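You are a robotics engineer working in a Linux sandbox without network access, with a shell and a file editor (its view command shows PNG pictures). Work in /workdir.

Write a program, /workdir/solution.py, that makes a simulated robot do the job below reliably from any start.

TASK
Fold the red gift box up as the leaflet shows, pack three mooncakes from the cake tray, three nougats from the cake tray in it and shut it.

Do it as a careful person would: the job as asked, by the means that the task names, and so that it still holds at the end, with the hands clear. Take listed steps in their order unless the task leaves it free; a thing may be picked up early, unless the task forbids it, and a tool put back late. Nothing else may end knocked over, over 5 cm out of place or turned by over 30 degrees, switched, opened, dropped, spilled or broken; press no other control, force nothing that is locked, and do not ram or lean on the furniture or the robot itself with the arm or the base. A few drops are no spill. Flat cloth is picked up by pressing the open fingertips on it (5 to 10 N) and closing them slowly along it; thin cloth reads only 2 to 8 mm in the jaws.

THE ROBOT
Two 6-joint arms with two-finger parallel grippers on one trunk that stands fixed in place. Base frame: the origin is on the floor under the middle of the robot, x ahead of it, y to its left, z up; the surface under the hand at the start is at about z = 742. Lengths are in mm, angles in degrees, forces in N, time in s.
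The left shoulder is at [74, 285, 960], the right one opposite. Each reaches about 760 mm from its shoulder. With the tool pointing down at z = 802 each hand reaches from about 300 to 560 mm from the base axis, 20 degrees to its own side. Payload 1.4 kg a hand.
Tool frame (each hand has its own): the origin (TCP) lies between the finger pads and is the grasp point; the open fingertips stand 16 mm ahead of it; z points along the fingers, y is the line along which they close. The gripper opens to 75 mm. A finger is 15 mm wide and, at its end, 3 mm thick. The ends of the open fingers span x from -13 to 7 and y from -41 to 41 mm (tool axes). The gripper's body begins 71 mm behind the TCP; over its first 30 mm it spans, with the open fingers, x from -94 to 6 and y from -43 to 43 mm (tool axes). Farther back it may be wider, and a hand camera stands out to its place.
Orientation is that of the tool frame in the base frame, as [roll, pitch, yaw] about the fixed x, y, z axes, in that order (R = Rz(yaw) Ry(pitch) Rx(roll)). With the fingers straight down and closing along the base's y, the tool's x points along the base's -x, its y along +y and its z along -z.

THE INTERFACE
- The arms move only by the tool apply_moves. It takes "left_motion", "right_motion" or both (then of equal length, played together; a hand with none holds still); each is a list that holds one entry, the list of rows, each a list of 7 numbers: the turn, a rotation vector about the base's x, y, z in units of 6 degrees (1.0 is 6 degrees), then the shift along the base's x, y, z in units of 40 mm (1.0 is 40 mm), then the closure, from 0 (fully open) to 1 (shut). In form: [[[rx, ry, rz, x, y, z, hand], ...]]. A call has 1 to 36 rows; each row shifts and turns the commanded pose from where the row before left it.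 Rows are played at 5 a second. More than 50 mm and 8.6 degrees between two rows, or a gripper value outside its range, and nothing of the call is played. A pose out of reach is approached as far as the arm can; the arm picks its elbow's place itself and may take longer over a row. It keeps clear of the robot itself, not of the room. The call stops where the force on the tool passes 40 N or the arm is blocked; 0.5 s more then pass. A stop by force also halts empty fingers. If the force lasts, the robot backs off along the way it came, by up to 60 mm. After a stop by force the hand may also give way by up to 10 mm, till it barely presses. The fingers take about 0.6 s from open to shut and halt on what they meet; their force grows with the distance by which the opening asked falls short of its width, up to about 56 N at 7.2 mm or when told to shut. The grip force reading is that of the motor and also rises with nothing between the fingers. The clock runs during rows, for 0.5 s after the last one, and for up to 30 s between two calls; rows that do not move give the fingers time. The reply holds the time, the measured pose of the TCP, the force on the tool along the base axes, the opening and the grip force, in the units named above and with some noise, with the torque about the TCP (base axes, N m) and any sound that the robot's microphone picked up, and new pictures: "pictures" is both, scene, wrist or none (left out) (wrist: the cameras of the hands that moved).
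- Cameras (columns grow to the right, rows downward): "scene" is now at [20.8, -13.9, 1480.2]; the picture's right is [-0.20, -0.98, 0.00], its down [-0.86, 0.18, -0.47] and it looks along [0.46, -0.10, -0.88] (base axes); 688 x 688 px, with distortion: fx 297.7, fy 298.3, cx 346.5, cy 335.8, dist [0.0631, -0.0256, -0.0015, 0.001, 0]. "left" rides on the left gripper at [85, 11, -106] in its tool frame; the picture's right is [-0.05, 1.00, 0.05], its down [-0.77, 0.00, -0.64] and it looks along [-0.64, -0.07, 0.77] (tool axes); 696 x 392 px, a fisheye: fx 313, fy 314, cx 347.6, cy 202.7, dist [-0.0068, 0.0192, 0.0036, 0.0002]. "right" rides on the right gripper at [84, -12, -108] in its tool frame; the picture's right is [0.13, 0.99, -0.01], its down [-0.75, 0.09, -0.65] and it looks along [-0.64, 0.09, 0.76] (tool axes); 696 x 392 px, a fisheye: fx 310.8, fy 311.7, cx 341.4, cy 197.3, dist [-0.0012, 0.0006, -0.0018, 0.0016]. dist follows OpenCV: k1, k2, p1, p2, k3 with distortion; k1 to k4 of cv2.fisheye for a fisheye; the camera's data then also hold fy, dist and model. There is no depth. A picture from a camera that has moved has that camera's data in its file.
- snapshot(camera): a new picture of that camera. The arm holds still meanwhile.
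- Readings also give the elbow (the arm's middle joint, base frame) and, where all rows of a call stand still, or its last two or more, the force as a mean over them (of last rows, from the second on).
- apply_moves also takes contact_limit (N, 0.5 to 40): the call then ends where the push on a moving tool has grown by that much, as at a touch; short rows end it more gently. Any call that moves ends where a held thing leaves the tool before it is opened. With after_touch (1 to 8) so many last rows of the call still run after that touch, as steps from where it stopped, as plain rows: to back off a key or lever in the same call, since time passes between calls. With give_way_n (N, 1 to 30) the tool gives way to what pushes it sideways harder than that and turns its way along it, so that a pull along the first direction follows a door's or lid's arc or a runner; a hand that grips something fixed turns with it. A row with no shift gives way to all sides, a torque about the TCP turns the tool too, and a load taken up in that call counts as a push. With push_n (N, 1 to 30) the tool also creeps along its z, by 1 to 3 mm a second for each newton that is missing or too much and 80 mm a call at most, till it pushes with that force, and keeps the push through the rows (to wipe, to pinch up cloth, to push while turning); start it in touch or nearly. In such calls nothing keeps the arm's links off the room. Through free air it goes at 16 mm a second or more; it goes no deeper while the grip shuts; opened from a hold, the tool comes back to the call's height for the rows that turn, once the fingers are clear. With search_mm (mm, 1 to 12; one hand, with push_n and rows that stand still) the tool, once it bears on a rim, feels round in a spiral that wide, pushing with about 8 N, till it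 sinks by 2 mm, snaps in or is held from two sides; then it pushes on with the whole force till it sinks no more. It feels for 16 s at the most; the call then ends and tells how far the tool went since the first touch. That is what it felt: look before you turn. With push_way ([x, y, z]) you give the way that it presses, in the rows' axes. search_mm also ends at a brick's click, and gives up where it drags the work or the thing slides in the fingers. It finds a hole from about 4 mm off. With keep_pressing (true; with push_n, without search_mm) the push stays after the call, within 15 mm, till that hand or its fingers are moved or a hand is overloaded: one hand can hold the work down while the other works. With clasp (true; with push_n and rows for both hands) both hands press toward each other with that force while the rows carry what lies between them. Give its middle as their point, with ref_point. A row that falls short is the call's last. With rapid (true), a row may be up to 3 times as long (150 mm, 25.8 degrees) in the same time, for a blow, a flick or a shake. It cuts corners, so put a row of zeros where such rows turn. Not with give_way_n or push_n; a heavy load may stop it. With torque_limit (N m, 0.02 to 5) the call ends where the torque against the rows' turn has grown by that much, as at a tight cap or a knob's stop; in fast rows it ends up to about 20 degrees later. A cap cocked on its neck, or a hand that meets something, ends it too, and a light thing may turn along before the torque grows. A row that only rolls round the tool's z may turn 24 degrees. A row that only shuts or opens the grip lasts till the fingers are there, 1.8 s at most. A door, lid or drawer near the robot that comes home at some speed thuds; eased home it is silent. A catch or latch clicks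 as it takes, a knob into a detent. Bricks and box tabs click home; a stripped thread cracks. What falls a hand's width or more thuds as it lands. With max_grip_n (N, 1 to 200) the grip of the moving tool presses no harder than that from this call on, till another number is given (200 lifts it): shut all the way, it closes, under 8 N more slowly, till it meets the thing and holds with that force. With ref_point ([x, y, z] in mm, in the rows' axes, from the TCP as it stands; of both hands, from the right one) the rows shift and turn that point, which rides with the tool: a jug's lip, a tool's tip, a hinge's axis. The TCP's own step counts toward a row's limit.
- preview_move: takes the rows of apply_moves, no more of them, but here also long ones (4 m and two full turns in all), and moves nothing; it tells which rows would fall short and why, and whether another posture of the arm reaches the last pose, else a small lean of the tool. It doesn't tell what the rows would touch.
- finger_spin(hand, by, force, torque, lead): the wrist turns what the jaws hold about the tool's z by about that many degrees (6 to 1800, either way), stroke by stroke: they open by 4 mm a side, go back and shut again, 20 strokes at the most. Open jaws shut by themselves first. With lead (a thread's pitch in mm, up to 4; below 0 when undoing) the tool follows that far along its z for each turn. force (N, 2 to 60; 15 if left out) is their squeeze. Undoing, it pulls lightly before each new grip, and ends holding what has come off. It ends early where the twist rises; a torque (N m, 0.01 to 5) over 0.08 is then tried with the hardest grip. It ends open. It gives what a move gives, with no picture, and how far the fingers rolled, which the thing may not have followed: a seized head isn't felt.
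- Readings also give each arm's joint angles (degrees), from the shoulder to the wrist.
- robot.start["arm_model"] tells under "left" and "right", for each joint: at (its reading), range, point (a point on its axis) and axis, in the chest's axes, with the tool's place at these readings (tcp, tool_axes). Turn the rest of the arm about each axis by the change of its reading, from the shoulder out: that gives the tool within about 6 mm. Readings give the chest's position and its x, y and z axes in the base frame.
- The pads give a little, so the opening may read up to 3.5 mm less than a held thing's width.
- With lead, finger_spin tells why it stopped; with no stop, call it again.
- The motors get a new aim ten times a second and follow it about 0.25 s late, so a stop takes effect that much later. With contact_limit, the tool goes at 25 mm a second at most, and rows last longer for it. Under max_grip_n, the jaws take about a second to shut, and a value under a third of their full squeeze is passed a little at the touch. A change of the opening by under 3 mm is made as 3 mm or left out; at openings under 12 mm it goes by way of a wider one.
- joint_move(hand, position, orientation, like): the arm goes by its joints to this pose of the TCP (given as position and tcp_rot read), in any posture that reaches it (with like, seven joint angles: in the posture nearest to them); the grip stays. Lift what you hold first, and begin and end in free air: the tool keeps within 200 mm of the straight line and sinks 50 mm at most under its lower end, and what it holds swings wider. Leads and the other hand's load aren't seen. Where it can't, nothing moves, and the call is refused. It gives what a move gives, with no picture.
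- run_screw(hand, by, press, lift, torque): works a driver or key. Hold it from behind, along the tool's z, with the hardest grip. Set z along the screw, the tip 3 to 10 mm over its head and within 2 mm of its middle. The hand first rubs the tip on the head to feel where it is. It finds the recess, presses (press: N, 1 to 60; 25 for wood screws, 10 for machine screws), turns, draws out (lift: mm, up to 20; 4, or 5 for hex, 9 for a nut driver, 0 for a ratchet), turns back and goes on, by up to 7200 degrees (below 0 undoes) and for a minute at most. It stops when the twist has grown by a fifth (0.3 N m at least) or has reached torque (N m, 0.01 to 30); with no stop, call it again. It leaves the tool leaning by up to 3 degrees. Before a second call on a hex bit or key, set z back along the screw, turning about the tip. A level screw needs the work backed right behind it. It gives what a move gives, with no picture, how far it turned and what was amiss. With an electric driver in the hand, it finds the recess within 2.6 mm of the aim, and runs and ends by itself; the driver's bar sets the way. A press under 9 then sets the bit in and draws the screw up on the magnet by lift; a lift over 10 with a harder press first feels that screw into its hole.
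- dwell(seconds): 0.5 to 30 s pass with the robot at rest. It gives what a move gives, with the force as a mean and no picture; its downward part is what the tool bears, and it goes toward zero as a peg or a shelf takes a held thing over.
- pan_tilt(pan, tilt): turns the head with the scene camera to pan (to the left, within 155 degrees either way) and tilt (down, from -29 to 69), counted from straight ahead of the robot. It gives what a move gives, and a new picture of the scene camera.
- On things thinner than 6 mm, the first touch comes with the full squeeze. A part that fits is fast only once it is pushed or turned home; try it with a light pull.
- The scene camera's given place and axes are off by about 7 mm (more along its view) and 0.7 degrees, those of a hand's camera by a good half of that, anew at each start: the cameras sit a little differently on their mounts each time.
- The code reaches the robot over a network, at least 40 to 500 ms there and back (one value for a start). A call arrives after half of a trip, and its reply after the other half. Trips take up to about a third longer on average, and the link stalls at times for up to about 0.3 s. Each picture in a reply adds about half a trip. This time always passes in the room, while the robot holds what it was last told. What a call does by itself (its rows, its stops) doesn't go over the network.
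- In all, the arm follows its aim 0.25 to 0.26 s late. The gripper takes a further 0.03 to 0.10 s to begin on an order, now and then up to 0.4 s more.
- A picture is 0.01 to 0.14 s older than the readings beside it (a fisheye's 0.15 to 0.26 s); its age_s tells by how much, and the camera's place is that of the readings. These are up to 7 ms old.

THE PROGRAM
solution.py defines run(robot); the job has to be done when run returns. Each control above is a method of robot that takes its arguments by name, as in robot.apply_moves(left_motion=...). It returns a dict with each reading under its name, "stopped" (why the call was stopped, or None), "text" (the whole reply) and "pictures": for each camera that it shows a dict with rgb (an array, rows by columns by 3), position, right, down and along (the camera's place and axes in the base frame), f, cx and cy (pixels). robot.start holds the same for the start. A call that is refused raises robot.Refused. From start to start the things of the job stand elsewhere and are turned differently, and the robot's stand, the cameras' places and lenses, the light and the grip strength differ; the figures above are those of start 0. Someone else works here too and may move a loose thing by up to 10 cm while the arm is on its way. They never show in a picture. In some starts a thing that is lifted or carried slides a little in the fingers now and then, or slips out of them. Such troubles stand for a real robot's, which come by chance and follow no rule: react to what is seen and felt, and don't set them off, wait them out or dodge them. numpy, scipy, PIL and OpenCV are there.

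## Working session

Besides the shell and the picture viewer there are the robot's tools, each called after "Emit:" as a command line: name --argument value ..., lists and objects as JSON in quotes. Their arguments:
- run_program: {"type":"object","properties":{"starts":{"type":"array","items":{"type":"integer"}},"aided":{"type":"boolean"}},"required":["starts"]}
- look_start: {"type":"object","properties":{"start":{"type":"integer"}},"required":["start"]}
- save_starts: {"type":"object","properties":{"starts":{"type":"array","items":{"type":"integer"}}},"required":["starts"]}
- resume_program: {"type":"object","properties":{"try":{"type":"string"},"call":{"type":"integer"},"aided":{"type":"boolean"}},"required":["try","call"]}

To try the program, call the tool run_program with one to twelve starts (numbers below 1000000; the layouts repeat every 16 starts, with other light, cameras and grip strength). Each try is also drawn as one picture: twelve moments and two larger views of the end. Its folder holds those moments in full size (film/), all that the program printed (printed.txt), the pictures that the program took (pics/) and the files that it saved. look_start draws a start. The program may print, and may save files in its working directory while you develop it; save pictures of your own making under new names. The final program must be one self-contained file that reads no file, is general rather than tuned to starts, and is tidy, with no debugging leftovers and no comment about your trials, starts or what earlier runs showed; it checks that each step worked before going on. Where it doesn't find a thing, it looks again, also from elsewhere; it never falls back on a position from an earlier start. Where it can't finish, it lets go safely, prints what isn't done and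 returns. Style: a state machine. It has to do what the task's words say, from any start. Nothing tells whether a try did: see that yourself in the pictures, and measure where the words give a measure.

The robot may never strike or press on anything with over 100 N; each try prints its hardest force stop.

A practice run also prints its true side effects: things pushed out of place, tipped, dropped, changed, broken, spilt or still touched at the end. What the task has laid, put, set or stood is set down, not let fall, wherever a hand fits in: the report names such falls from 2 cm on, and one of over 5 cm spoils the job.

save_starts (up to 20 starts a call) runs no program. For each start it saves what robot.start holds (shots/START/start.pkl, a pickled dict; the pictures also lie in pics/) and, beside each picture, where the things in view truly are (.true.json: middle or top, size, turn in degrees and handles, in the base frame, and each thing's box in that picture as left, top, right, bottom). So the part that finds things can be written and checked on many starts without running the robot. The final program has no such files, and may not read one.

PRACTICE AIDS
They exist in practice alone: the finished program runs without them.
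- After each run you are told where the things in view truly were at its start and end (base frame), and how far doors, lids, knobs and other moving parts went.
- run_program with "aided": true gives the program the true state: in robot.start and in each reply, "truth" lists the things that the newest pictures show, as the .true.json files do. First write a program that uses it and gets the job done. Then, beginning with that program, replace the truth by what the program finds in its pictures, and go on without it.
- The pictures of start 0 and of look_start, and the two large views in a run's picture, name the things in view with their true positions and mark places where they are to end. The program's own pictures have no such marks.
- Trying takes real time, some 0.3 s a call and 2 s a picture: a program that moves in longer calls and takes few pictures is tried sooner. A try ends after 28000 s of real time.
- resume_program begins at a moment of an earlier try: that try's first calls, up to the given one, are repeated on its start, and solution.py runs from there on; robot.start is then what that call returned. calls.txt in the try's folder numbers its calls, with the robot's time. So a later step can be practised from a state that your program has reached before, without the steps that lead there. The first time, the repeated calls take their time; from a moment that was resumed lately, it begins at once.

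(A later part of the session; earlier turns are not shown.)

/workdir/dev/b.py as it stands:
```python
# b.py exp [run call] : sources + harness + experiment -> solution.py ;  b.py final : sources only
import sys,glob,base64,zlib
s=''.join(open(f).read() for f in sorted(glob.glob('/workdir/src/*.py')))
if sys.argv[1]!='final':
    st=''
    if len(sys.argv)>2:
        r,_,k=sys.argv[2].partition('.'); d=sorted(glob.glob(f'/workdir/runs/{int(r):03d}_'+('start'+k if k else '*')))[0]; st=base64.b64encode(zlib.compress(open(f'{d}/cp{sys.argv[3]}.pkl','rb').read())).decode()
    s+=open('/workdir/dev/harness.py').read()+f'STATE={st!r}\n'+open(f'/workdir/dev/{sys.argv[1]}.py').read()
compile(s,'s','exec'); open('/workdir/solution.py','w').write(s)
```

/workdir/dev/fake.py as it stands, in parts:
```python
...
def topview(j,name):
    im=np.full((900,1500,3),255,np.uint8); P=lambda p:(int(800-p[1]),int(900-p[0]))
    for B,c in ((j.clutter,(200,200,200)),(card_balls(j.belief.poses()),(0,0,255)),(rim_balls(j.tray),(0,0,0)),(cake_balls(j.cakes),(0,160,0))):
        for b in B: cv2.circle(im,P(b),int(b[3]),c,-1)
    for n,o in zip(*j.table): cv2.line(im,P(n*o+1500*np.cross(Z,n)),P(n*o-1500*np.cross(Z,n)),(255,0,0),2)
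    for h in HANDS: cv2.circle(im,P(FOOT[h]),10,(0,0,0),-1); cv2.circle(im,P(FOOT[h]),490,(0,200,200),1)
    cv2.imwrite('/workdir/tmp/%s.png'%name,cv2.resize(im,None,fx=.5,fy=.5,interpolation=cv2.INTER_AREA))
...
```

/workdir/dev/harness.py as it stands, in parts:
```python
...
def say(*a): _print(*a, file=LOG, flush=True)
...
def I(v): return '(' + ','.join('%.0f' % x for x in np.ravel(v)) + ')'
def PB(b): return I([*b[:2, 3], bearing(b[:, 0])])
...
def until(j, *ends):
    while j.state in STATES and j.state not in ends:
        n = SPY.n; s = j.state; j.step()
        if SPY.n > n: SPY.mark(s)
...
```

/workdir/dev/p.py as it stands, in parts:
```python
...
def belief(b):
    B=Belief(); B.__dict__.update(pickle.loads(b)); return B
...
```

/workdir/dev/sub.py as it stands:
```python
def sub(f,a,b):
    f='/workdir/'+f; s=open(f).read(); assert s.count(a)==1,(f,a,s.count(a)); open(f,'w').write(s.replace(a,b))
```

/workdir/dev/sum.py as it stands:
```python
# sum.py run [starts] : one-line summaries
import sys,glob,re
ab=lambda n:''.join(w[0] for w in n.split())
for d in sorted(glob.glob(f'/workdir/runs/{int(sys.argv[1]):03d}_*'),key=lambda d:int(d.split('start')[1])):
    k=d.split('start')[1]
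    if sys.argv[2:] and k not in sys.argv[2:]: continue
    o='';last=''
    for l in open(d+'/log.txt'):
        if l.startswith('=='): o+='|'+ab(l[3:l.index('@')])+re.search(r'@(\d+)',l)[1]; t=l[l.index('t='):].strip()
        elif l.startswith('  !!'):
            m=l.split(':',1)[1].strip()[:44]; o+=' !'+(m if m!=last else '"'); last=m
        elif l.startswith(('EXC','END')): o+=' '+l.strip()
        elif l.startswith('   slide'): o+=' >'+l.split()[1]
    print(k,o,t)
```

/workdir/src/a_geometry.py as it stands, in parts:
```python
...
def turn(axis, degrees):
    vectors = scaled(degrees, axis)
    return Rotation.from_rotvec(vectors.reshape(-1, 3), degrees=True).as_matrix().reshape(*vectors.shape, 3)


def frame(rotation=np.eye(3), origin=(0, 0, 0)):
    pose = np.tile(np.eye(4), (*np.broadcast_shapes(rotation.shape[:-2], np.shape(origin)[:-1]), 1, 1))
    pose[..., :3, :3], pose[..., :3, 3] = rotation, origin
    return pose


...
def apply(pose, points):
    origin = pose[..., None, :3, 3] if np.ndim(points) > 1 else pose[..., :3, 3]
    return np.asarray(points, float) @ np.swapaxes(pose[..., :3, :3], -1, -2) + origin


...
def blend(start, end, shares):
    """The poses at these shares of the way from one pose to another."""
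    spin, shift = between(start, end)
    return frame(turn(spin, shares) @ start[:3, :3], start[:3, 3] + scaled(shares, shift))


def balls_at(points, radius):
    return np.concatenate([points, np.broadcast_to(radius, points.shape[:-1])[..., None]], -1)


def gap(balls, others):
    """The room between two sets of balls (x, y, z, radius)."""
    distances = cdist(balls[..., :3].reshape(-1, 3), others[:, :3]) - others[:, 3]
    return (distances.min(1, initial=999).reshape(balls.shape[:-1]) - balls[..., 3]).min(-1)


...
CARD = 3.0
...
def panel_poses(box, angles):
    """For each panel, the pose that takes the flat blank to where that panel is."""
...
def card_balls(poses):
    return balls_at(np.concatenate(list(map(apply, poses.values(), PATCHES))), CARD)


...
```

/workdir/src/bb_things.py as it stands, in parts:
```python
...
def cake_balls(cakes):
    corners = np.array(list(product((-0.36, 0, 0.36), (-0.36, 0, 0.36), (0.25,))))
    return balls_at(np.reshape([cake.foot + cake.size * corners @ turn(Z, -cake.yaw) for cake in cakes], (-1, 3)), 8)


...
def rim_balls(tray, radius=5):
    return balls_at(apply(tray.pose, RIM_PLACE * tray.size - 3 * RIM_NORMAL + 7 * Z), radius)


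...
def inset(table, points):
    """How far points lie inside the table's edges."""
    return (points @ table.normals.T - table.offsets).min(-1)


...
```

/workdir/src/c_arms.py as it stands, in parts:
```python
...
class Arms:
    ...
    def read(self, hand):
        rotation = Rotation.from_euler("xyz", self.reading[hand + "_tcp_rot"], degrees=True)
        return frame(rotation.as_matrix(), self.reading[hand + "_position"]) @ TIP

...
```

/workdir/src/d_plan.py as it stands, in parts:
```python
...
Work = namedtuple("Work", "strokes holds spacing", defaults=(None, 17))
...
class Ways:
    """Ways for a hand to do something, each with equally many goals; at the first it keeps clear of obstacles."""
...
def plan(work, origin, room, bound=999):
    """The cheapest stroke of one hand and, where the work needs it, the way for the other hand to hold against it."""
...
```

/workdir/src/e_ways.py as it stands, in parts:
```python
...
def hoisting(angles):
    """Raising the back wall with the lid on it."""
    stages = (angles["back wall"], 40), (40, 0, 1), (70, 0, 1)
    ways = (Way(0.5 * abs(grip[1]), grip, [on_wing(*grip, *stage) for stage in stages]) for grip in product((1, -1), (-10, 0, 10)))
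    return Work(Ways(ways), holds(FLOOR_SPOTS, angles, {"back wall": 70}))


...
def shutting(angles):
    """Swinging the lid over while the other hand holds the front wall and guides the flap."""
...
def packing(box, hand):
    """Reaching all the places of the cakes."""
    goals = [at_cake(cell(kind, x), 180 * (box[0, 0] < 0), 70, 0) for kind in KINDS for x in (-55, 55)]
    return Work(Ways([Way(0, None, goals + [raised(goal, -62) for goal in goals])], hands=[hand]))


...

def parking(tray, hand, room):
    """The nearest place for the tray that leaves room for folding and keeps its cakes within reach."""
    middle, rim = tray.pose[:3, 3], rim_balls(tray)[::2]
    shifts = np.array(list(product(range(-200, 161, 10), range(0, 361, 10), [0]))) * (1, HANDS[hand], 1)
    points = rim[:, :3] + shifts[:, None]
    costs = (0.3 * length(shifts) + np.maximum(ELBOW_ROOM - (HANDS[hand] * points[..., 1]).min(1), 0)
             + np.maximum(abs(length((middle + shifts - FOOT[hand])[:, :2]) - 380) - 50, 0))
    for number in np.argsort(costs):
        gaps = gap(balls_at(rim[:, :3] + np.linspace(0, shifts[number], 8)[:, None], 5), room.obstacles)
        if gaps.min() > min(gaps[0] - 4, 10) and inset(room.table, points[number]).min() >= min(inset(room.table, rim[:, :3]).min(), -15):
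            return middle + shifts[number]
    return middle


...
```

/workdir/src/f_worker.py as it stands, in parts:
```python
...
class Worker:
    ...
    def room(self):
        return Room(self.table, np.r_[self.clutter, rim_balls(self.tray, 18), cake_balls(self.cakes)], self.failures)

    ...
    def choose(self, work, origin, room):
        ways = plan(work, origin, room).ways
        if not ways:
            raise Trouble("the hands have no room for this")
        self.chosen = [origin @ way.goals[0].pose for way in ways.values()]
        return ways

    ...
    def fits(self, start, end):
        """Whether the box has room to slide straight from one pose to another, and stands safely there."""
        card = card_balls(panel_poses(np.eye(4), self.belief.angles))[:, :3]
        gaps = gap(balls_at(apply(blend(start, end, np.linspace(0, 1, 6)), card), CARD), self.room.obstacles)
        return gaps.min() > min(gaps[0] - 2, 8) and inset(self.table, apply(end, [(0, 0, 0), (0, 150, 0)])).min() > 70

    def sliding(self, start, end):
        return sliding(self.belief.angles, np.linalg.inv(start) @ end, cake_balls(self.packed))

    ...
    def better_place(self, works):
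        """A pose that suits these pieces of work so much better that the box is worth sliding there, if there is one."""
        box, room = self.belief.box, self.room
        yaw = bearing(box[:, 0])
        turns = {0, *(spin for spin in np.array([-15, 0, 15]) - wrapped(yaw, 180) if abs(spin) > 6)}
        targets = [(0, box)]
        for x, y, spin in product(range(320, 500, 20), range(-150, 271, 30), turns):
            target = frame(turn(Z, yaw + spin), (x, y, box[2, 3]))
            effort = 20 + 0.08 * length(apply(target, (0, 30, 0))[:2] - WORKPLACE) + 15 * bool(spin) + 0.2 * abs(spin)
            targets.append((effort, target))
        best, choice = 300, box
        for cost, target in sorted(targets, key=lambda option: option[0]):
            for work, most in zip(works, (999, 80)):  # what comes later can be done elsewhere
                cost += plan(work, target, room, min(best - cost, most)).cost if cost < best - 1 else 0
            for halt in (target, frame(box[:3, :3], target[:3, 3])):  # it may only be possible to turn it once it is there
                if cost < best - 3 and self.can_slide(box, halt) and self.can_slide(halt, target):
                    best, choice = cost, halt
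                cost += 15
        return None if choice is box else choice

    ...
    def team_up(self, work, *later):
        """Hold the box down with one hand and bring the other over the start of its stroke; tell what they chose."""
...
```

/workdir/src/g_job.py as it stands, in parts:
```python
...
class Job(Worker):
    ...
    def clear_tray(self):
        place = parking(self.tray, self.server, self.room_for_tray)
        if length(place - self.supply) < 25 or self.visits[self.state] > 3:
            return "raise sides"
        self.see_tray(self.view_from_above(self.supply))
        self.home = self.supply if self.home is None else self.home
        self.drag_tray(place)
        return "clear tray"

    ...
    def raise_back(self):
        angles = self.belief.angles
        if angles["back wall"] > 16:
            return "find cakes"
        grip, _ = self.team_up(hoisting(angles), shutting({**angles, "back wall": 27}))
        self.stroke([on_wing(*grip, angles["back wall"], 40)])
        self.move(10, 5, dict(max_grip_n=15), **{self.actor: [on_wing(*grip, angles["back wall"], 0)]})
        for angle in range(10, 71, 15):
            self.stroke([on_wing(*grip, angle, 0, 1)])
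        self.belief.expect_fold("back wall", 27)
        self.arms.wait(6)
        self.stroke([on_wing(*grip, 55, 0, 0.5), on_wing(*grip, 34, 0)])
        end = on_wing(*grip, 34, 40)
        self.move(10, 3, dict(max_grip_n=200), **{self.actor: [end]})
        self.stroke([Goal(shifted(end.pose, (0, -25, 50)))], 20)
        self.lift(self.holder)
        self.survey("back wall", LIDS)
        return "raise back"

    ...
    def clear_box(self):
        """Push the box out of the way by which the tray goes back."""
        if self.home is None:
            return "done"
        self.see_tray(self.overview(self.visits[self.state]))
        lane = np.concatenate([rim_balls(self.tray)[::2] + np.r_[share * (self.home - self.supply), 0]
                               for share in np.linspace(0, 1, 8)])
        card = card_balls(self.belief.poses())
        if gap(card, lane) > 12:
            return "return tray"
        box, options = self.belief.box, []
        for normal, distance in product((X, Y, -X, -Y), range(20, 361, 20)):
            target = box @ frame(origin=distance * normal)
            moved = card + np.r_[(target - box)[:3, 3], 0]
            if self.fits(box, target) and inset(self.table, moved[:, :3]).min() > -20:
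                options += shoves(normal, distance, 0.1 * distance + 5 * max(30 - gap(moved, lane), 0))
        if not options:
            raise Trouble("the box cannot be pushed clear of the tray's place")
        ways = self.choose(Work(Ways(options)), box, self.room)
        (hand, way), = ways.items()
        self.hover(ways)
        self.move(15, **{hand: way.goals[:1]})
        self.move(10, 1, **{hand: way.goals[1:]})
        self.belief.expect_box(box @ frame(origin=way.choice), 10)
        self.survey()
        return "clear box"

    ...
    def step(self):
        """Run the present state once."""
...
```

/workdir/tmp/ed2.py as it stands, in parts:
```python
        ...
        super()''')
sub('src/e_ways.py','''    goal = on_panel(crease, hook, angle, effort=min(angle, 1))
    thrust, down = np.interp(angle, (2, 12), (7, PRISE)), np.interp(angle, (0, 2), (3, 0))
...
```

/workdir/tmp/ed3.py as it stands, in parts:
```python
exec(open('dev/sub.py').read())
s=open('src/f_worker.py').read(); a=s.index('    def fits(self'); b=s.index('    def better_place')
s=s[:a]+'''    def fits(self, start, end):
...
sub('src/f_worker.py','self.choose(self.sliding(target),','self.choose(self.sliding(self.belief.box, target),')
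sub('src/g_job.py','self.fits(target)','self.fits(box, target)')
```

View /workdir/tmp/top30.png

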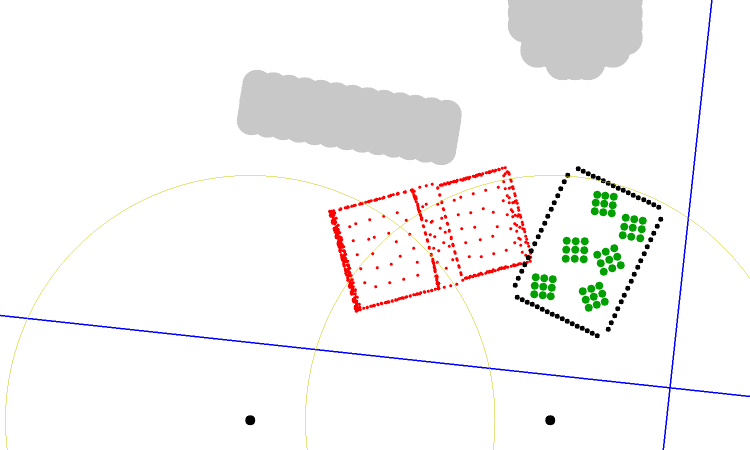

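```bash
cd /workdir && python - <<'E'
exec(open('dev/sub.py').read())
sub('src/f_worker.py','''        gaps = gap(balls_at(apply(blend(start, end, np.linspace(0, 1, 6)), card), CARD), self.room.obstacles)
''','''        shadows = apply(blend(start, end, np.linspace(0, 1, 6)), card * (1, 1, 0))
        gaps = gap(balls_at(shadows, np.maximum(card[:, 2] - 60, CARD)), self.room.obstacles)  # tall card needs more room
''')
E
cat > dev/e1.py <<'E'
def main(j):
    until(j,'find cakes'); topview(j,'top')
    A=j.belief.angles; w1,w2=packing(j.belief.box,'right'),shutting(A); B=j.belief.box
    for T in [B]+[frame(turn(Z,s),(x,y,B[2,3])) for x,y,s in product((380,420),(0,60),(-15,))]:
        say(PB(T),I([plan(w,T,j.room).cost for w in (w1,w2)]),j.fits(B,T),I(plan(j.sliding(B,T),B,j.room).cost),';')
    until(j,'clear box'); j.step(); topview(j,'top')
E
python dev/b.py e1; (python dev/fake.py 24 > tmp/o1 & sleep 3; python dev/b.py full; python dev/fake.py 30; wait; cat tmp/o1)
```

```text
30 cpu 108 |fb|ft|ct|rs slide (420,150,165)|rs|te|te|te|te|rf|rf|cl|cl|cl slide (400,90,-165)|rb|fc......|sl|cb|rt|rt END done|e
24 cpu 116 |fb|ft|ct slide (380,90,5)|rs|rs|te|te|te|te slide (340,90,5)|rf|rf slide (420,0,15)|cl|cl|cl slide (340,0,-15)|rb (340,0,-15) (999,24) True (0) ; (380,0,-15) (3,24) False (0) ; (380,60,-15) (999,24) False (0) ; (420,0,-15) (0,30) False (0) ; (420,60,-15) (999,31) False (0) ; slide (380,-60,-15)|fc......|sl|e
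```

View /workdir/tmp/top.png

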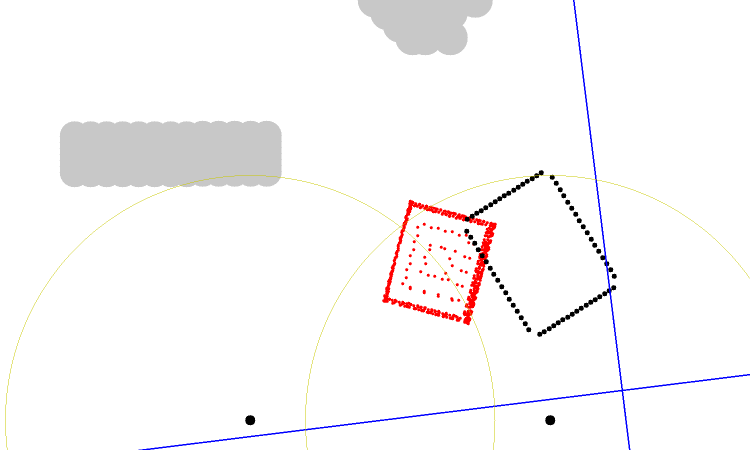

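```bash
cd /workdir && python - <<'E'
s=open('src/f_worker.py').read(); a=s.index('        card = card_balls(panel_poses(np.eye(4), self.belief.angles))[:, :3]'); b=s.index('    def sliding(self')
s=s[:a]+'''        card = apply(blend(start, end, np.linspace(0, 1, 6)), card_balls(panel_poses(np.eye(4), self.belief.angles))[:, :3])
        shadow = balls_at(card * (1, 1, 0) + self.level * Z, np.maximum(card[..., 2] - self.level - 45, 16))  # wider if tall
        gaps = np.array([gap(balls_at(card, CARD), self.clutter), gap(shadow, rim_balls(self.tray))])
        return all(gaps.min(1) > np.minimum(gaps[:, 0] - 2, 8)) and inset(self.table, apply(end, [(0, 0, 0), (0, 150, 0)])).min() > 70

'''+s[b:]
open('src/f_worker.py','w').write(s)
E
python dev/b.py full; (python dev/fake.py 24 31 > tmp/o1 & python dev/fake.py 13 3; wait; cat tmp/o1)
```

```text
13 cpu 153 |fb|ft|ct slide (380,90,-4)|rs slide (320,30,-4) ARMS ['go', 'travel'] (5)|rs slide (400,150,-4)|te|te|te slide (340,30,-4)|te|rf|rf slide (320,-60,-15)|cl ARMS ['go', 'travel'] (4)|cl|cl ARMS ['go', 'travel'] (4)|rb slide (400,-30,-15)|fc......|sl|cb|cb|rt|rt END done|e
3 cpu 63 |fb|ft|ct slide (460,60,30)|rs|rs|te|te|te slide (420,30,0)|te|rf|rf slide (480,-30,15)|cl|cl|cl slide (440,-30,-15)|rb|fc......|sl|cb|cb|rt|rt END done|e
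24 cpu 116 |fb|ft|ct slide (380,90,5)|rs|rs|te|te|te|te slide (340,90,5)|rf|rf slide (420,0,15)|cl|cl|cl slide (340,0,-15)|rb|fc....|tc DECK ['step', 'place_cake'] right (295,51,802) (3)|pc|tc DECK ['place_cake', 'travel'] right (284,-13,822) (2) DECK ['step', 'place_cake'] right (281,-12,815) (-5) DECK ['step', 'place_cake'] right (284,-13,756) (-9) DECK ['step', 'place_cake'] right (284,-13,770) (-9)|pc|sl|cb|cb|cb|cb|cb|cb END stuck !! Not done: clear box, return tray|e
31 cpu 74 |fb|ft slide (460,30,-35)|rs|rs|te slide (440,150,-35)|te|te|te slide (480,30,-35)|rf|rf slide (440,-60,-35)|cl slide (440,-90,0)|cl|cl slide (420,-30,-15)|rb|fc......|sl END done|e
```

```bash
cd /workdir && python - <<'E'
exec(open('dev/sub.py').read())
sub('src/e_ways.py','def parking(tray, hand, room):','def parking(tray, cakes, hand, room):')
sub('src/e_ways.py','''    for number in np.argsort(costs):
''','''    footing = np.minimum(inset(room.table, points).min(1) + 50, inset(room.table, cake_balls(cakes)[:, :3] + shifts[:, None]).min(1))
    for number in np.argsort(costs):
''')
sub('src/e_ways.py','inset(room.table, points[number]).min() >= min(inset(room.table, rim[:, :3]).min(), -15)','footing[number] > 0')
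sub('src/e_ways.py','shifts[:, None]).min(1))','shifts[:, None]).min(1, initial=99))')
sub('src/g_job.py','parking(self.tray, self.server','parking(self.tray, self.cakes, self.server')
sub('src/f_worker.py','(999, 80))','(999, 80, 80))')
sub('src/g_job.py','self.team_up(hoisting(angles), shutting','self.team_up(hoisting(angles), packing(self.belief.box, self.server), shutting')
sub('src/g_job.py','self.choose(Work(Ways(options)), box, self.room)','self.choose(Work(Ways(options)), box, self.room._replace(obstacles=self.clutter))')
E
python dev/b.py full; (python dev/fake.py 24 25 > tmp/o1 & python dev/fake.py 21 18 7; wait; cat tmp/o1)
```

```text
21 cpu 72 |fb|ft|ct slide (440,30,18)|rs slide (340,30,18)|rs slide (420,0,18)|te|te|te|te slide (360,0,18)|rf|rf slide (480,-30,18)|cl|cl|cl slide (400,-30,-15)|rb|fc......|sl|cb|cb|rt|rt END done|e
18 cpu 68 |fb|ft|ct slide (480,0,15)|rs slide (400,0,15)|rs|te|te|te|te|rf|rf slide (440,-90,15)|cl|cl|cl slide (400,-30,-15)|rb|fc......|sl|cb|cb|rt|rt END done|e
7 cpu 65 |fb|ft|ct|rs slide (400,0,17)|rs|te|te|te|te slide (380,0,0)|rf|rf slide (380,-90,0)|cl|cl|cl|rb|fc......|sl|cb|cb|rt|rt END done|e
24 cpu 99 |fb|ft|ct slide (380,60,5)|rs|rs|te|te|te|te|rf|rf slide (400,-30,5)|cl|cl|cl|rb|fc......|sl|cb|cb|rt|rt END done|e
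25 cpu 78 |fb|ft|ct slide (460,90,6)|rs slide (380,180,6)|rs slide (440,0,6)|te|te|te|te slide (340,30,6)|rf|rf slide (460,-60,6)|cl|cl|cl slide (400,-30,-15)|rb|fc......|sl|cb|cb|rt|rt END done|e
```

Emit:
run_program --starts '[1,4,8,10,12,14]' --aided true

```text
start 1: the program ran to its end; ended at 1577 s after 730 calls; force stops 0; side effects: gift tray was pushed out of place; picture: runs/094_start1/film.png
truly, at the start (base frame, mm): red gift box middle [413.0, 233.0, 745.0], turned 19.0 degrees; mooncake middle [613.0, -84.0, 757.0], turned -177.0 degrees; red gift box inside top [412.0, 234.0, 746.0], turned 19.0 degrees; mooncake middle [491.0, -69.0, 757.0], turned 30.0 degrees; mooncake middle [554.0, -17.0, 757.0], turned -10.0 degrees; nougat middle [530.0, -161.0, 757.0], turned -153.0 degrees; nougat middle [466.0, -217.0, 757.0], turned 30.0 degrees; nougat middle [429.0, -140.0, 757.0], turned -101.0 degrees; red gift box left side middle [291.0, 192.0, 745.0], turned to 0.0 degrees (shut 90.0, open 0.0); red gift box left front ear middle [328.0, 85.0, 745.0], turned to -0.0 degrees (shut 90.0, open 0.0); cake tray middle [517.0, -118.0, 749.0], turned -49.0 degrees; red gift box left back ear middle [256.0, 298.0, 745.0], turned to 0.0 degrees (shut 90.0, open 0.0); red gift box front wall middle [449.0, 125.0, 745.0], turned to -0.0 degrees (shut 90.0, open 0.0); red gift box wall top middle [459.0, 97.0, 745.0], turned to -0.0 degrees (shut 90.0, open 0.0); red gift box inner wall middle [468.0, 69.0, 745.0], turned to -0.0 degrees (shut 90.0, open 0.0); red gift box back wall middle [377.0, 340.0, 745.0], turned to -0.0 degrees (shut 90.0, open 0.0)
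truly, at the end (base frame, mm): red gift box middle [427.0, -38.0, 745.0], turned -7.0 degrees; mooncake middle [484.0, -5.0, 756.0], turned -9.0 degrees; red gift box inside top [427.0, -36.0, 746.0], turned -7.0 degrees; mooncake middle [433.0, 5.0, 756.0], turned 168.0 degrees; mooncake middle [378.0, 6.0, 756.0], turned 83.0 degrees; nougat middle [477.0, -72.0, 756.0], turned -96.0 degrees; nougat middle [426.0, -67.0, 756.0], turned -96.0 degrees; nougat middle [432.0, -469.0, 757.0], turned 30.0 degrees; red gift box left lid wing middle [353.0, 174.0, 825.0], turned to 82.8 degrees (shut 90.0, open 0.0); red gift box wall top middle [416.0, -120.0, 799.0], turned to 77.0 degrees (shut 90.0, open 0.0); red gift box left side middle [325.0, -25.0, 772.0], turned to 88.5 degrees (shut 90.0, open 0.0); red gift box left back ear middle [365.0, 58.0, 772.0], turned to 81.7 degrees (shut 90.0, open 0.0); red gift box inner wall middle [417.0, -117.0, 773.0], turned to 102.0 degrees (shut 90.0, open 0.0); red gift box left front ear middle [344.0, -111.0, 772.0], turned to 89.9 degrees (shut 90.0, open 0.0); red gift box front wall middle [416.0, -124.0, 772.0], turned to 89.6 degrees (shut 90.0, open 0.0); red gift box lid flap middle [460.0, 230.0, 861.0], turned to 91.6 degrees (shut 90.0, open 0.0)
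truly, parts that move: red gift box left side turns from 90 (shut) to 0 (open) degrees: 0 at the start, 0 to 134.6 on the way, 88.5 at the end; red gift box left front ear turns from 90 (shut) to 0 (open) degrees: -0 at the start, -0.7 to 137.6 on the way, 89.9 at the end; red gift box left back ear turns from 90 (shut) to 0 (open) degrees: 0 at the start, -0.7 to 139.1 on the way, 81.7 at the end; red gift box front wall turns from 90 (shut) to 0 (open) degrees: -0 at the start, -0 to 94.7 on the way, 89.6 at the end; red gift box wall top turns from 90 (shut) to 0 (open) degrees: -0 at the start, -0.7 to 79.9 on the way, 77 at the end; red gift box inner wall turns from 90 (shut) to 0 (open) degrees: -0 at the start, -1 to 121.6 on the way, 102 at the end; red gift box back wall turns from 90 (shut) to 0 (open) degrees: -0 at the start, -0.1 to 27.2 on the way, 27.2 at the end; red gift box lid flap turns from 90 (shut) to 0 (open) degrees: -0 at the start, -0 to 153.9 on the way, 91.6 at the end

start 4: the program ran to its end; ended at 1591 s after 722 calls; force stops 1, the hardest at 40 N; side effects: gift tray was pushed out of place; picture: runs/094_start4/film.png
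truly, at the start (base frame, mm): red gift box middle [476.0, 291.0, 751.0], turned 27.0 degrees; mooncake middle [488.0, 0.0, 765.0], turned 160.0 degrees; red gift box inside top [476.0, 292.0, 753.0], turned 27.0 degrees; mooncake middle [582.0, 12.0, 765.0], turned -34.0 degrees; mooncake middle [385.0, 14.0, 765.0], turned 105.0 degrees; nougat middle [403.0, -85.0, 764.0], turned 63.0 degrees; nougat middle [503.0, -77.0, 764.0], turned 35.0 degrees; nougat middle [583.0, -97.0, 764.0], turned -152.0 degrees; red gift box left side middle [362.0, 233.0, 751.0], turned to 0.0 degrees (shut 90.0, open 0.0); red gift box left front ear middle [413.0, 132.0, 751.0], turned to -0.0 degrees (shut 90.0, open 0.0); red gift box left back ear middle [311.0, 333.0, 751.0], turned to 0.0 degrees (shut 90.0, open 0.0); red gift box front wall middle [528.0, 190.0, 751.0], turned to -0.0 degrees (shut 90.0, open 0.0); red gift box wall top middle [541.0, 163.0, 751.0], turned to -0.0 degrees (shut 90.0, open 0.0); red gift box back wall middle [425.0, 392.0, 751.0], turned to -0.0 degrees (shut 90.0, open 0.0); red gift box inner wall middle [555.0, 137.0, 751.0], turned to 0.0 degrees (shut 90.0, open 0.0); red gift box left lid wing middle [270.0, 438.0, 751.0], turned to 0.0 degrees (shut 90.0, open 0.0)
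truly, at the end (base frame, mm): red gift box middle [399.0, -36.0, 751.0], turned -7.0 degrees; mooncake middle [451.0, -4.0, 763.0], turned 173.0 degrees; red gift box inside top [400.0, -34.0, 753.0], turned -7.0 degrees; mooncake middle [405.0, 0.0, 763.0], turned -98.0 degrees; mooncake middle [337.0, 6.0, 763.0], turned 81.0 degrees; nougat middle [447.0, -71.0, 763.0], turned 85.0 degrees; nougat middle [375.0, -61.0, 763.0], turned -96.0 degrees; nougat middle [323.0, -54.0, 763.0], turned 83.0 degrees
truly, parts that move: red gift box left side turns from 90 (shut) to 0 (open) degrees: 0 at the start, 0 to 135 on the way, 88.6 at the end; red gift box left front ear turns from 90 (shut) to 0 (open) degrees: -0 at the start, -1.5 to 139.4 on the way, 89.9 at the end; red gift box left back ear turns from 90 (shut) to 0 (open) degrees: 0 at the start, -1.4 to 140.3 on the way, 82.3 at the end; red gift box front wall turns from 90 (shut) to 0 (open) degrees: -0 at the start, -0 to 93.7 on the way, 89.6 at the end; red gift box wall top turns from 90 (shut) to 0 (open) degrees: -0 at the start, -0.9 to 80.4 on the way, 79.2 at the end; red gift box back wall turns from 90 (shut) to 0 (open) degrees: -0 at the start, -0.1 to 25.3 on the way, 25.3 at the end; red gift box inner wall turns from 90 (shut) to 0 (open) degrees: 0 at the start, -0.9 to 120 on the way, 99.9 at the end; red gift box left lid wing turns from 90 (shut) to 0 (open) degrees: 0 at the start, 0 to 161.4 on the way, 83.3 at the end

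start 8: the program ran to its end; ended at 1837 s after 837 calls; force stops 2, the hardest at 40 N; side effects: gift tray was pushed out of place; picture: runs/094_start8/film.png
truly, at the start (base frame, mm): red gift box middle [284.0, 386.0, 743.0], turned 5.0 degrees; mooncake middle [400.0, -37.0, 756.0], turned 130.0 degrees; red gift box inside top [283.0, 388.0, 744.0], turned 5.0 degrees; mooncake middle [338.0, -94.0, 756.0], turned -64.0 degrees; mooncake middle [419.0, 53.0, 756.0], turned 132.0 degrees; nougat middle [351.0, 23.0, 755.0], turned -23.0 degrees; nougat middle [470.0, -23.0, 755.0], turned 133.0 degrees; nougat middle [277.0, -24.0, 755.0], turned 50.0 degrees; red gift box wall top middle [296.0, 243.0, 743.0], turned to -0.0 degrees (shut 90.0, open 0.0); red gift box inner wall middle [298.0, 214.0, 743.0], turned to -0.0 degrees (shut 90.0, open 0.0); red gift box front wall middle [293.0, 273.0, 743.0], turned to -0.0 degrees (shut 90.0, open 0.0); red gift box right front ear middle [421.0, 285.0, 743.0], turned to 0.0 degrees (shut 90.0, open 0.0); red gift box left front ear middle [165.0, 263.0, 743.0], turned to -0.0 degrees (shut 90.0, open 0.0); red gift box right side middle [411.0, 397.0, 743.0], turned to 0.0 degrees (shut 90.0, open 0.0); red gift box left side middle [156.0, 375.0, 743.0], turned to 0.0 degrees (shut 90.0, open 0.0); red gift box back wall middle [274.0, 499.0, 743.0], turned to -0.0 degrees (shut 90.0, open 0.0)
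truly, at the end (base frame, mm): red gift box middle [407.0, 19.0, 743.0], turned 12.0 degrees; mooncake middle [444.0, 73.0, 755.0], turned 99.0 degrees; red gift box inside top [406.0, 21.0, 744.0], turned 12.0 degrees; mooncake middle [393.0, 57.0, 755.0], turned 106.0 degrees; mooncake middle [364.0, -377.0, 756.0], turned -66.0 degrees; nougat middle [463.0, 2.0, 754.0], turned 10.0 degrees; nougat middle [497.0, -310.0, 755.0], turned 132.0 degrees; nougat middle [304.0, -306.0, 755.0], turned 48.0 degrees; red gift box lid flap middle [351.0, 286.0, 853.0], turned to 90.8 degrees (shut 90.0, open 0.0)
truly, parts that move: red gift box wall top turns from 90 (shut) to 0 (open) degrees: -0 at the start, -0.6 to 84.2 on the way, 73.9 at the end; red gift box inner wall turns from 90 (shut) to 0 (open) degrees: -0 at the start, -0.6 to 122.8 on the way, 105 at the end; red gift box front wall turns from 90 (shut) to 0 (open) degrees: -0 at the start, -0 to 94.3 on the way, 89.7 at the end; red gift box right front ear turns from 90 (shut) to 0 (open) degrees: 0 at the start, 0 to 138.8 on the way, 89.6 at the end; red gift box left front ear turns from 90 (shut) to 0 (open) degrees: -0 at the start, -2.2 to 137.2 on the way, 89.9 at the end; red gift box right side turns from 90 (shut) to 0 (open) degrees: 0 at the start, 0 to 131.3 on the way, 89.9 at the end; red gift box left side turns from 90 (shut) to 0 (open) degrees: 0 at the start, 0 to 135.5 on the way, 88.3 at the end; red gift box back wall turns from 90 (shut) to 0 (open) degrees: -0 at the start, -0.2 to 22.7 on the way, 20.1 at the end

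start 10: the program ran to its end; ended at 1269 s after 598 calls; force stops 0; side effects: gift tray was pushed out of place; picture: runs/094_start10/film.png
truly, at the start (base frame, mm): red gift box middle [415.0, 233.0, 734.0], turned -10.0 degrees; mooncake middle [451.0, -131.0, 746.0], turned 131.0 degrees; red gift box inside top [416.0, 235.0, 735.0], turned -10.0 degrees; mooncake middle [532.0, -129.0, 746.0], turned -103.0 degrees; mooncake middle [324.0, -192.0, 746.0], turned -1.0 degrees; nougat middle [415.0, -199.0, 747.0], turned 136.0 degrees; nougat middle [362.0, -130.0, 747.0], turned -172.0 degrees; nougat middle [491.0, -221.0, 747.0], turned 3.0 degrees; red gift box inner wall middle [386.0, 63.0, 734.0], turned to 0.0 degrees (shut 90.0, open 0.0); red gift box wall top middle [391.0, 92.0, 734.0], turned to -0.0 degrees (shut 90.0, open 0.0); red gift box front wall middle [396.0, 122.0, 734.0], turned to -0.0 degrees (shut 90.0, open 0.0); red gift box left front ear middle [270.0, 144.0, 734.0], turned to -0.0 degrees (shut 90.0, open 0.0); red gift box left side middle [289.0, 255.0, 734.0], turned to 0.0 degrees (shut 90.0, open 0.0); red gift box right front ear middle [522.0, 101.0, 734.0], turned to -0.0 degrees (shut 90.0, open 0.0); cake tray middle [433.0, -165.0, 738.0], turned -100.0 degrees; red gift box right side middle [542.0, 211.0, 734.0], turned to 0.0 degrees (shut 90.0, open 0.0)
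truly, at the end (base frame, mm): red gift box middle [343.0, -46.0, 734.0], turned -7.0 degrees; mooncake middle [451.0, -308.0, 746.0], turned 131.0 degrees; red gift box inside top [343.0, -44.0, 735.0], turned -7.0 degrees; mooncake middle [531.0, -306.0, 746.0], turned -103.0 degrees; mooncake middle [324.0, -369.0, 746.0], turned -1.0 degrees; nougat middle [414.0, -376.0, 747.0], turned 136.0 degrees; nougat middle [362.0, -308.0, 747.0], turned -172.0 degrees; nougat middle [491.0, -399.0, 747.0], turned 3.0 degrees
truly, parts that move: red gift box inner wall turns from 90 (shut) to 0 (open) degrees: 0 at the start, -0.9 to 121 on the way, 93.5 at the end; red gift box wall top turns from 90 (shut) to 0 (open) degrees: -0 at the start, -0.1 to 85.8 on the way, 85.7 at the end; red gift box front wall turns from 90 (shut) to 0 (open) degrees: -0 at the start, -0 to 94.1 on the way, 89.5 at the end; red gift box left front ear turns from 90 (shut) to 0 (open) degrees: -0 at the start, -0 to 136.7 on the way, 89.6 at the end; red gift box left side turns from 90 (shut) to 0 (open) degrees: 0 at the start, 0 to 131.3 on the way, 89 at the end; red gift box right front ear turns from 90 (shut) to 0 (open) degrees: -0 at the start, -4.6 to 147.3 on the way, 89.6 at the end; red gift box right side turns from 90 (shut) to 0 (open) degrees: 0 at the start, 0 to 136.9 on the way, 89 at the end; red gift box left lid wing turns from 90 (shut) to 0 (open) degrees: 0 at the start, 0 to 155.8 on the way, 92.5 at the end

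start 12: the program ran to its end; ended at 1638 s after 774 calls; force stops 1, the hardest at 40 N; side effects: gift tray was pushed out of place; picture: runs/094_start12/film.png
truly, at the start (base frame, mm): red gift box middle [447.0, 215.0, 738.0], turned -32.0 degrees; mooncake middle [342.0, -143.0, 751.0], turned 85.0 degrees; red gift box inside top [448.0, 216.0, 739.0], turned -32.0 degrees; mooncake middle [339.0, -335.0, 751.0], turned -158.0 degrees; mooncake middle [272.0, -193.0, 751.0], turned 94.0 degrees; nougat middle [383.0, -219.0, 750.0], turned 90.0 degrees; nougat middle [296.0, -254.0, 750.0], turned 10.0 degrees; nougat middle [430.0, -295.0, 750.0], turned 28.0 degrees; red gift box inner wall middle [356.0, 68.0, 738.0], turned to 0.0 degrees (shut 90.0, open 0.0); red gift box wall top middle [372.0, 93.0, 738.0], turned to -0.0 degrees (shut 90.0, open 0.0); red gift box left front ear middle [279.0, 186.0, 738.0], turned to -0.0 degrees (shut 90.0, open 0.0); cake tray middle [339.0, -241.0, 743.0], turned -147.0 degrees; red gift box front wall middle [387.0, 118.0, 738.0], turned to -0.0 degrees (shut 90.0, open 0.0); red gift box left side middle [338.0, 282.0, 738.0], turned to 0.0 degrees (shut 90.0, open 0.0); red gift box right front ear middle [497.0, 52.0, 738.0], turned to -0.0 degrees (shut 90.0, open 0.0); red gift box right side middle [556.0, 147.0, 738.0], turned to 0.0 degrees (shut 90.0, open 0.0)
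truly, at the end (base frame, mm): red gift box middle [385.0, -39.0, 738.0], turned -15.0 degrees; mooncake middle [440.0, -16.0, 750.0], turned 75.0 degrees; red gift box inside top [385.0, -37.0, 739.0], turned -15.0 degrees; mooncake middle [395.0, -3.0, 750.0], turned 163.0 degrees; mooncake middle [351.0, 9.0, 750.0], turned 165.0 degrees; nougat middle [429.0, -81.0, 749.0], turned 76.0 degrees; nougat middle [381.0, -66.0, 749.0], turned -14.0 degrees; nougat middle [328.0, -53.0, 749.0], turned 73.0 degrees
truly, parts that move: red gift box inner wall turns from 90 (shut) to 0 (open) degrees: 0 at the start, 0 to 120.4 on the way, 97.5 at the end; red gift box wall top turns from 90 (shut) to 0 (open) degrees: -0 at the start, -0.1 to 81.8 on the way, 81.7 at the end; red gift box left front ear turns from 90 (shut) to 0 (open) degrees: -0 at the start, -3.3 to 138.6 on the way, 89.6 at the end; red gift box front wall turns from 90 (shut) to 0 (open) degrees: -0 at the start, -0 to 93.5 on the way, 89.5 at the end; red gift box left side turns from 90 (shut) to 0 (open) degrees: 0 at the start, 0 to 136.2 on the way, 88.8 at the end; red gift box right front ear turns from 90 (shut) to 0 (open) degrees: -0 at the start, -1.4 to 151.9 on the way, 89.6 at the end; red gift box right side turns from 90 (shut) to 0 (open) degrees: 0 at the start, 0 to 135 on the way, 88.8 at the end; red gift box left back ear turns from 90 (shut) to 0 (open) degrees: 0 at the start, -3.3 to 145.3 on the way, 85.4 at the end

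start 14: the program ran to its end; ended at 1438 s after 646 calls; force stops 0; side effects: gift tray was pushed out of place; gift right dust is still touched; gift nougat is still touched; picture: runs/094_start14/film.png
truly, at the start (base frame, mm): red gift box middle [384.0, 240.0, 733.0], turned -180.0 degrees; mooncake middle [379.0, -302.0, 746.0], turned -159.0 degrees; red gift box inside top [384.0, 238.0, 735.0], turned -180.0 degrees; mooncake middle [326.0, -172.0, 746.0], turned 82.0 degrees; mooncake middle [401.0, -233.0, 746.0], turned 178.0 degrees; nougat middle [293.0, -277.0, 745.0], turned 106.0 degrees; nougat middle [491.0, -281.0, 745.0], turned -2.0 degrees; nougat middle [445.0, -352.0, 745.0], turned 173.0 degrees; red gift box right lid wing middle [267.0, 15.0, 733.0], turned to 0.0 degrees (shut 90.0, open 0.0); cake tray middle [398.0, -263.0, 737.0], turned -116.0 degrees; red gift box right back ear middle [257.0, 127.0, 733.0], turned to 0.0 degrees (shut 90.0, open 0.0); red gift box lid middle [385.0, 18.0, 733.0], turned to 0.0 degrees (shut 90.0, open 0.0); red gift box lid flap middle [385.0, -85.0, 733.0], turned to -0.0 degrees (shut 90.0, open 0.0); red gift box back wall middle [385.0, 126.0, 733.0], turned to -0.0 degrees (shut 90.0, open 0.0); red gift box right side middle [256.0, 239.0, 733.0], turned to 0.0 degrees (shut 90.0, open 0.0); red gift box left lid wing middle [502.0, 15.0, 733.0], turned to 0.0 degrees (shut 90.0, open 0.0)
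truly, at the end (base frame, mm): red gift box middle [450.0, 359.0, 733.0], turned 179.0 degrees; mooncake middle [502.0, 323.0, 745.0], turned -90.0 degrees; red gift box inside top [450.0, 357.0, 735.0], turned 179.0 degrees; mooncake middle [446.0, 324.0, 745.0], turned 180.0 degrees; mooncake middle [328.0, -263.0, 746.0], turned 83.0 degrees; nougat middle [493.0, 326.0, 893.0], turned -13.0 degrees; nougat middle [493.0, -371.0, 745.0], turned -2.0 degrees; nougat middle [295.0, -368.0, 745.0], turned 107.0 degrees; red gift box left back ear middle [522.0, 272.0, 760.0], turned to 85.0 degrees (shut 90.0, open 0.0); red gift box left side middle [552.0, 357.0, 760.0], turned to 88.9 degrees (shut 90.0, open 0.0); red gift box wall top middle [451.0, 442.0, 787.0], turned to 83.6 degrees (shut 90.0, open 0.0); red gift box right back ear middle [376.0, 276.0, 760.0], turned to 88.7 degrees (shut 90.0, open 0.0); red gift box back wall middle [449.0, 246.0, 733.0], turned to 0.6 degrees (shut 90.0, open 0.0); red gift box inner wall middle [451.0, 438.0, 761.0], turned to 95.6 degrees (shut 90.0, open 0.0); red gift box front wall middle [451.0, 446.0, 760.0], turned to 89.5 degrees (shut 90.0, open 0.0); red gift box right side middle [348.0, 360.0, 760.0], turned to 88.9 degrees (shut 90.0, open 0.0)
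truly, parts that move: red gift box right lid wing turns from 90 (shut) to 0 (open) degrees: 0 at the start, 0 to 157.6 on the way, 81.9 at the end; red gift box right back ear turns from 90 (shut) to 0 (open) degrees: 0 at the start, -2.6 to 152.3 on the way, 88.7 at the end; red gift box lid turns from 90 (shut) to 0 (open) degrees: 0 at the start, -9.5 to 7.9 on the way, -3.2 at the end; red gift box lid flap turns from 90 (shut) to 0 (open) degrees: -0 at the start, -0 to 139.5 on the way, 82.6 at the end; red gift box back wall turns from 90 (shut) to 0 (open) degrees: -0 at the start, -0 to 27.3 on the way, 0.6 at the end; red gift box right side turns from 90 (shut) to 0 (open) degrees: 0 at the start, 0 to 135.7 on the way, 88.9 at the end; red gift box left lid wing turns from 90 (shut) to 0 (open) degrees: 0 at the start, 0 to 158.3 on the way, 94.1 at the end; red gift box right front ear turns from 90 (shut) to 0 (open) degrees: -0 at the start, -2.6 to 141 on the way, 89.6 at the end
```

```bash
cd /workdir && python dev/sum.py 94 2>&1 | cut -c1-260 | head -150
```

```text
1 |fb27|ft30|ct48 !the fingertip slipped off the card's edge|rs59|r66|rs86|rs109|te130|te151|te172 >(360,-30,19)|te205|rf228|rf251|rf273|rf338 >(480,-30,17) !"|cl364|r371|cl394|cl417|cl441|cl462|cl479 >(400,-30,-15)|rb520|fc523|tc535|pc541|tc555|pc561|tc576|pc
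4 |fb27|ft30|ct47 >(460,0,26) !the fingertip slipped off the card's edge|rs73|r80|rs103 >(440,30,25)|rs137|te159|te180|te201 >(380,0,-0)|te236|rf258|rf281|rf303|rf346 >(400,-60,7)|cl381 !"|cl391|r398|cl418 !stopped in row 10 (right hand): the force on|cl435|r4
8 |fb26|ft29|ct48 >(360,60,6) >(400,60,15) !the fingertip slipped off the card's edge|rs89|r96|rs118|rs144|te166|te187|te208|te228 >(340,60,10)|rf265|rf289|rf314|rf364 >(420,-30,13) !stopped in row 17 (left hand): the force on |cl385|r393|cl414|cl440 !stopped 
10 |fb27|ft30|ct49 >(400,0,-9) !the fingertip slipped off the card's edge|rs72|r79|rs100 !"|rs113|r120|rs142|te162|te182|te203|te223|rf246|rf269|rf293|rf317|rf368 >(360,-120,-10) !"|cl391|r398|cl419 >(340,-30,-10) !"|cl443|r451 !"|cl464|r472 !"|cl484|r492 !"|c
12 |fb27|ft30|ct48 !the fingertip slipped off the card's edge|rs62|r69 !"|rs79|r86|rs106 >(340,30,-36)|rs145|te164|te183 >(440,0,-15)|te220|te239|rf260|rf281|rf324 >(340,-60,-24) !"|cl347|r354 !"|cl366|r373|cl395 >(400,-30,0) >(320,-30,-14) !"|cl436|r444|cl467
14 |fb27|ft30|ct47 !the fingertip slipped off the card's edge|rs59|r66|rs86 >(420,150,165) !"|rs112|r119 !"|rs132|r139|rs161|te180|te199|te219|te242|rf263|rf287|rf310|rf332|rf396|cl417 >(460,150,160) !"|cl443|r450|cl471|cl495 >(360,120,-165)|rb534|fc537|tc549|
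```

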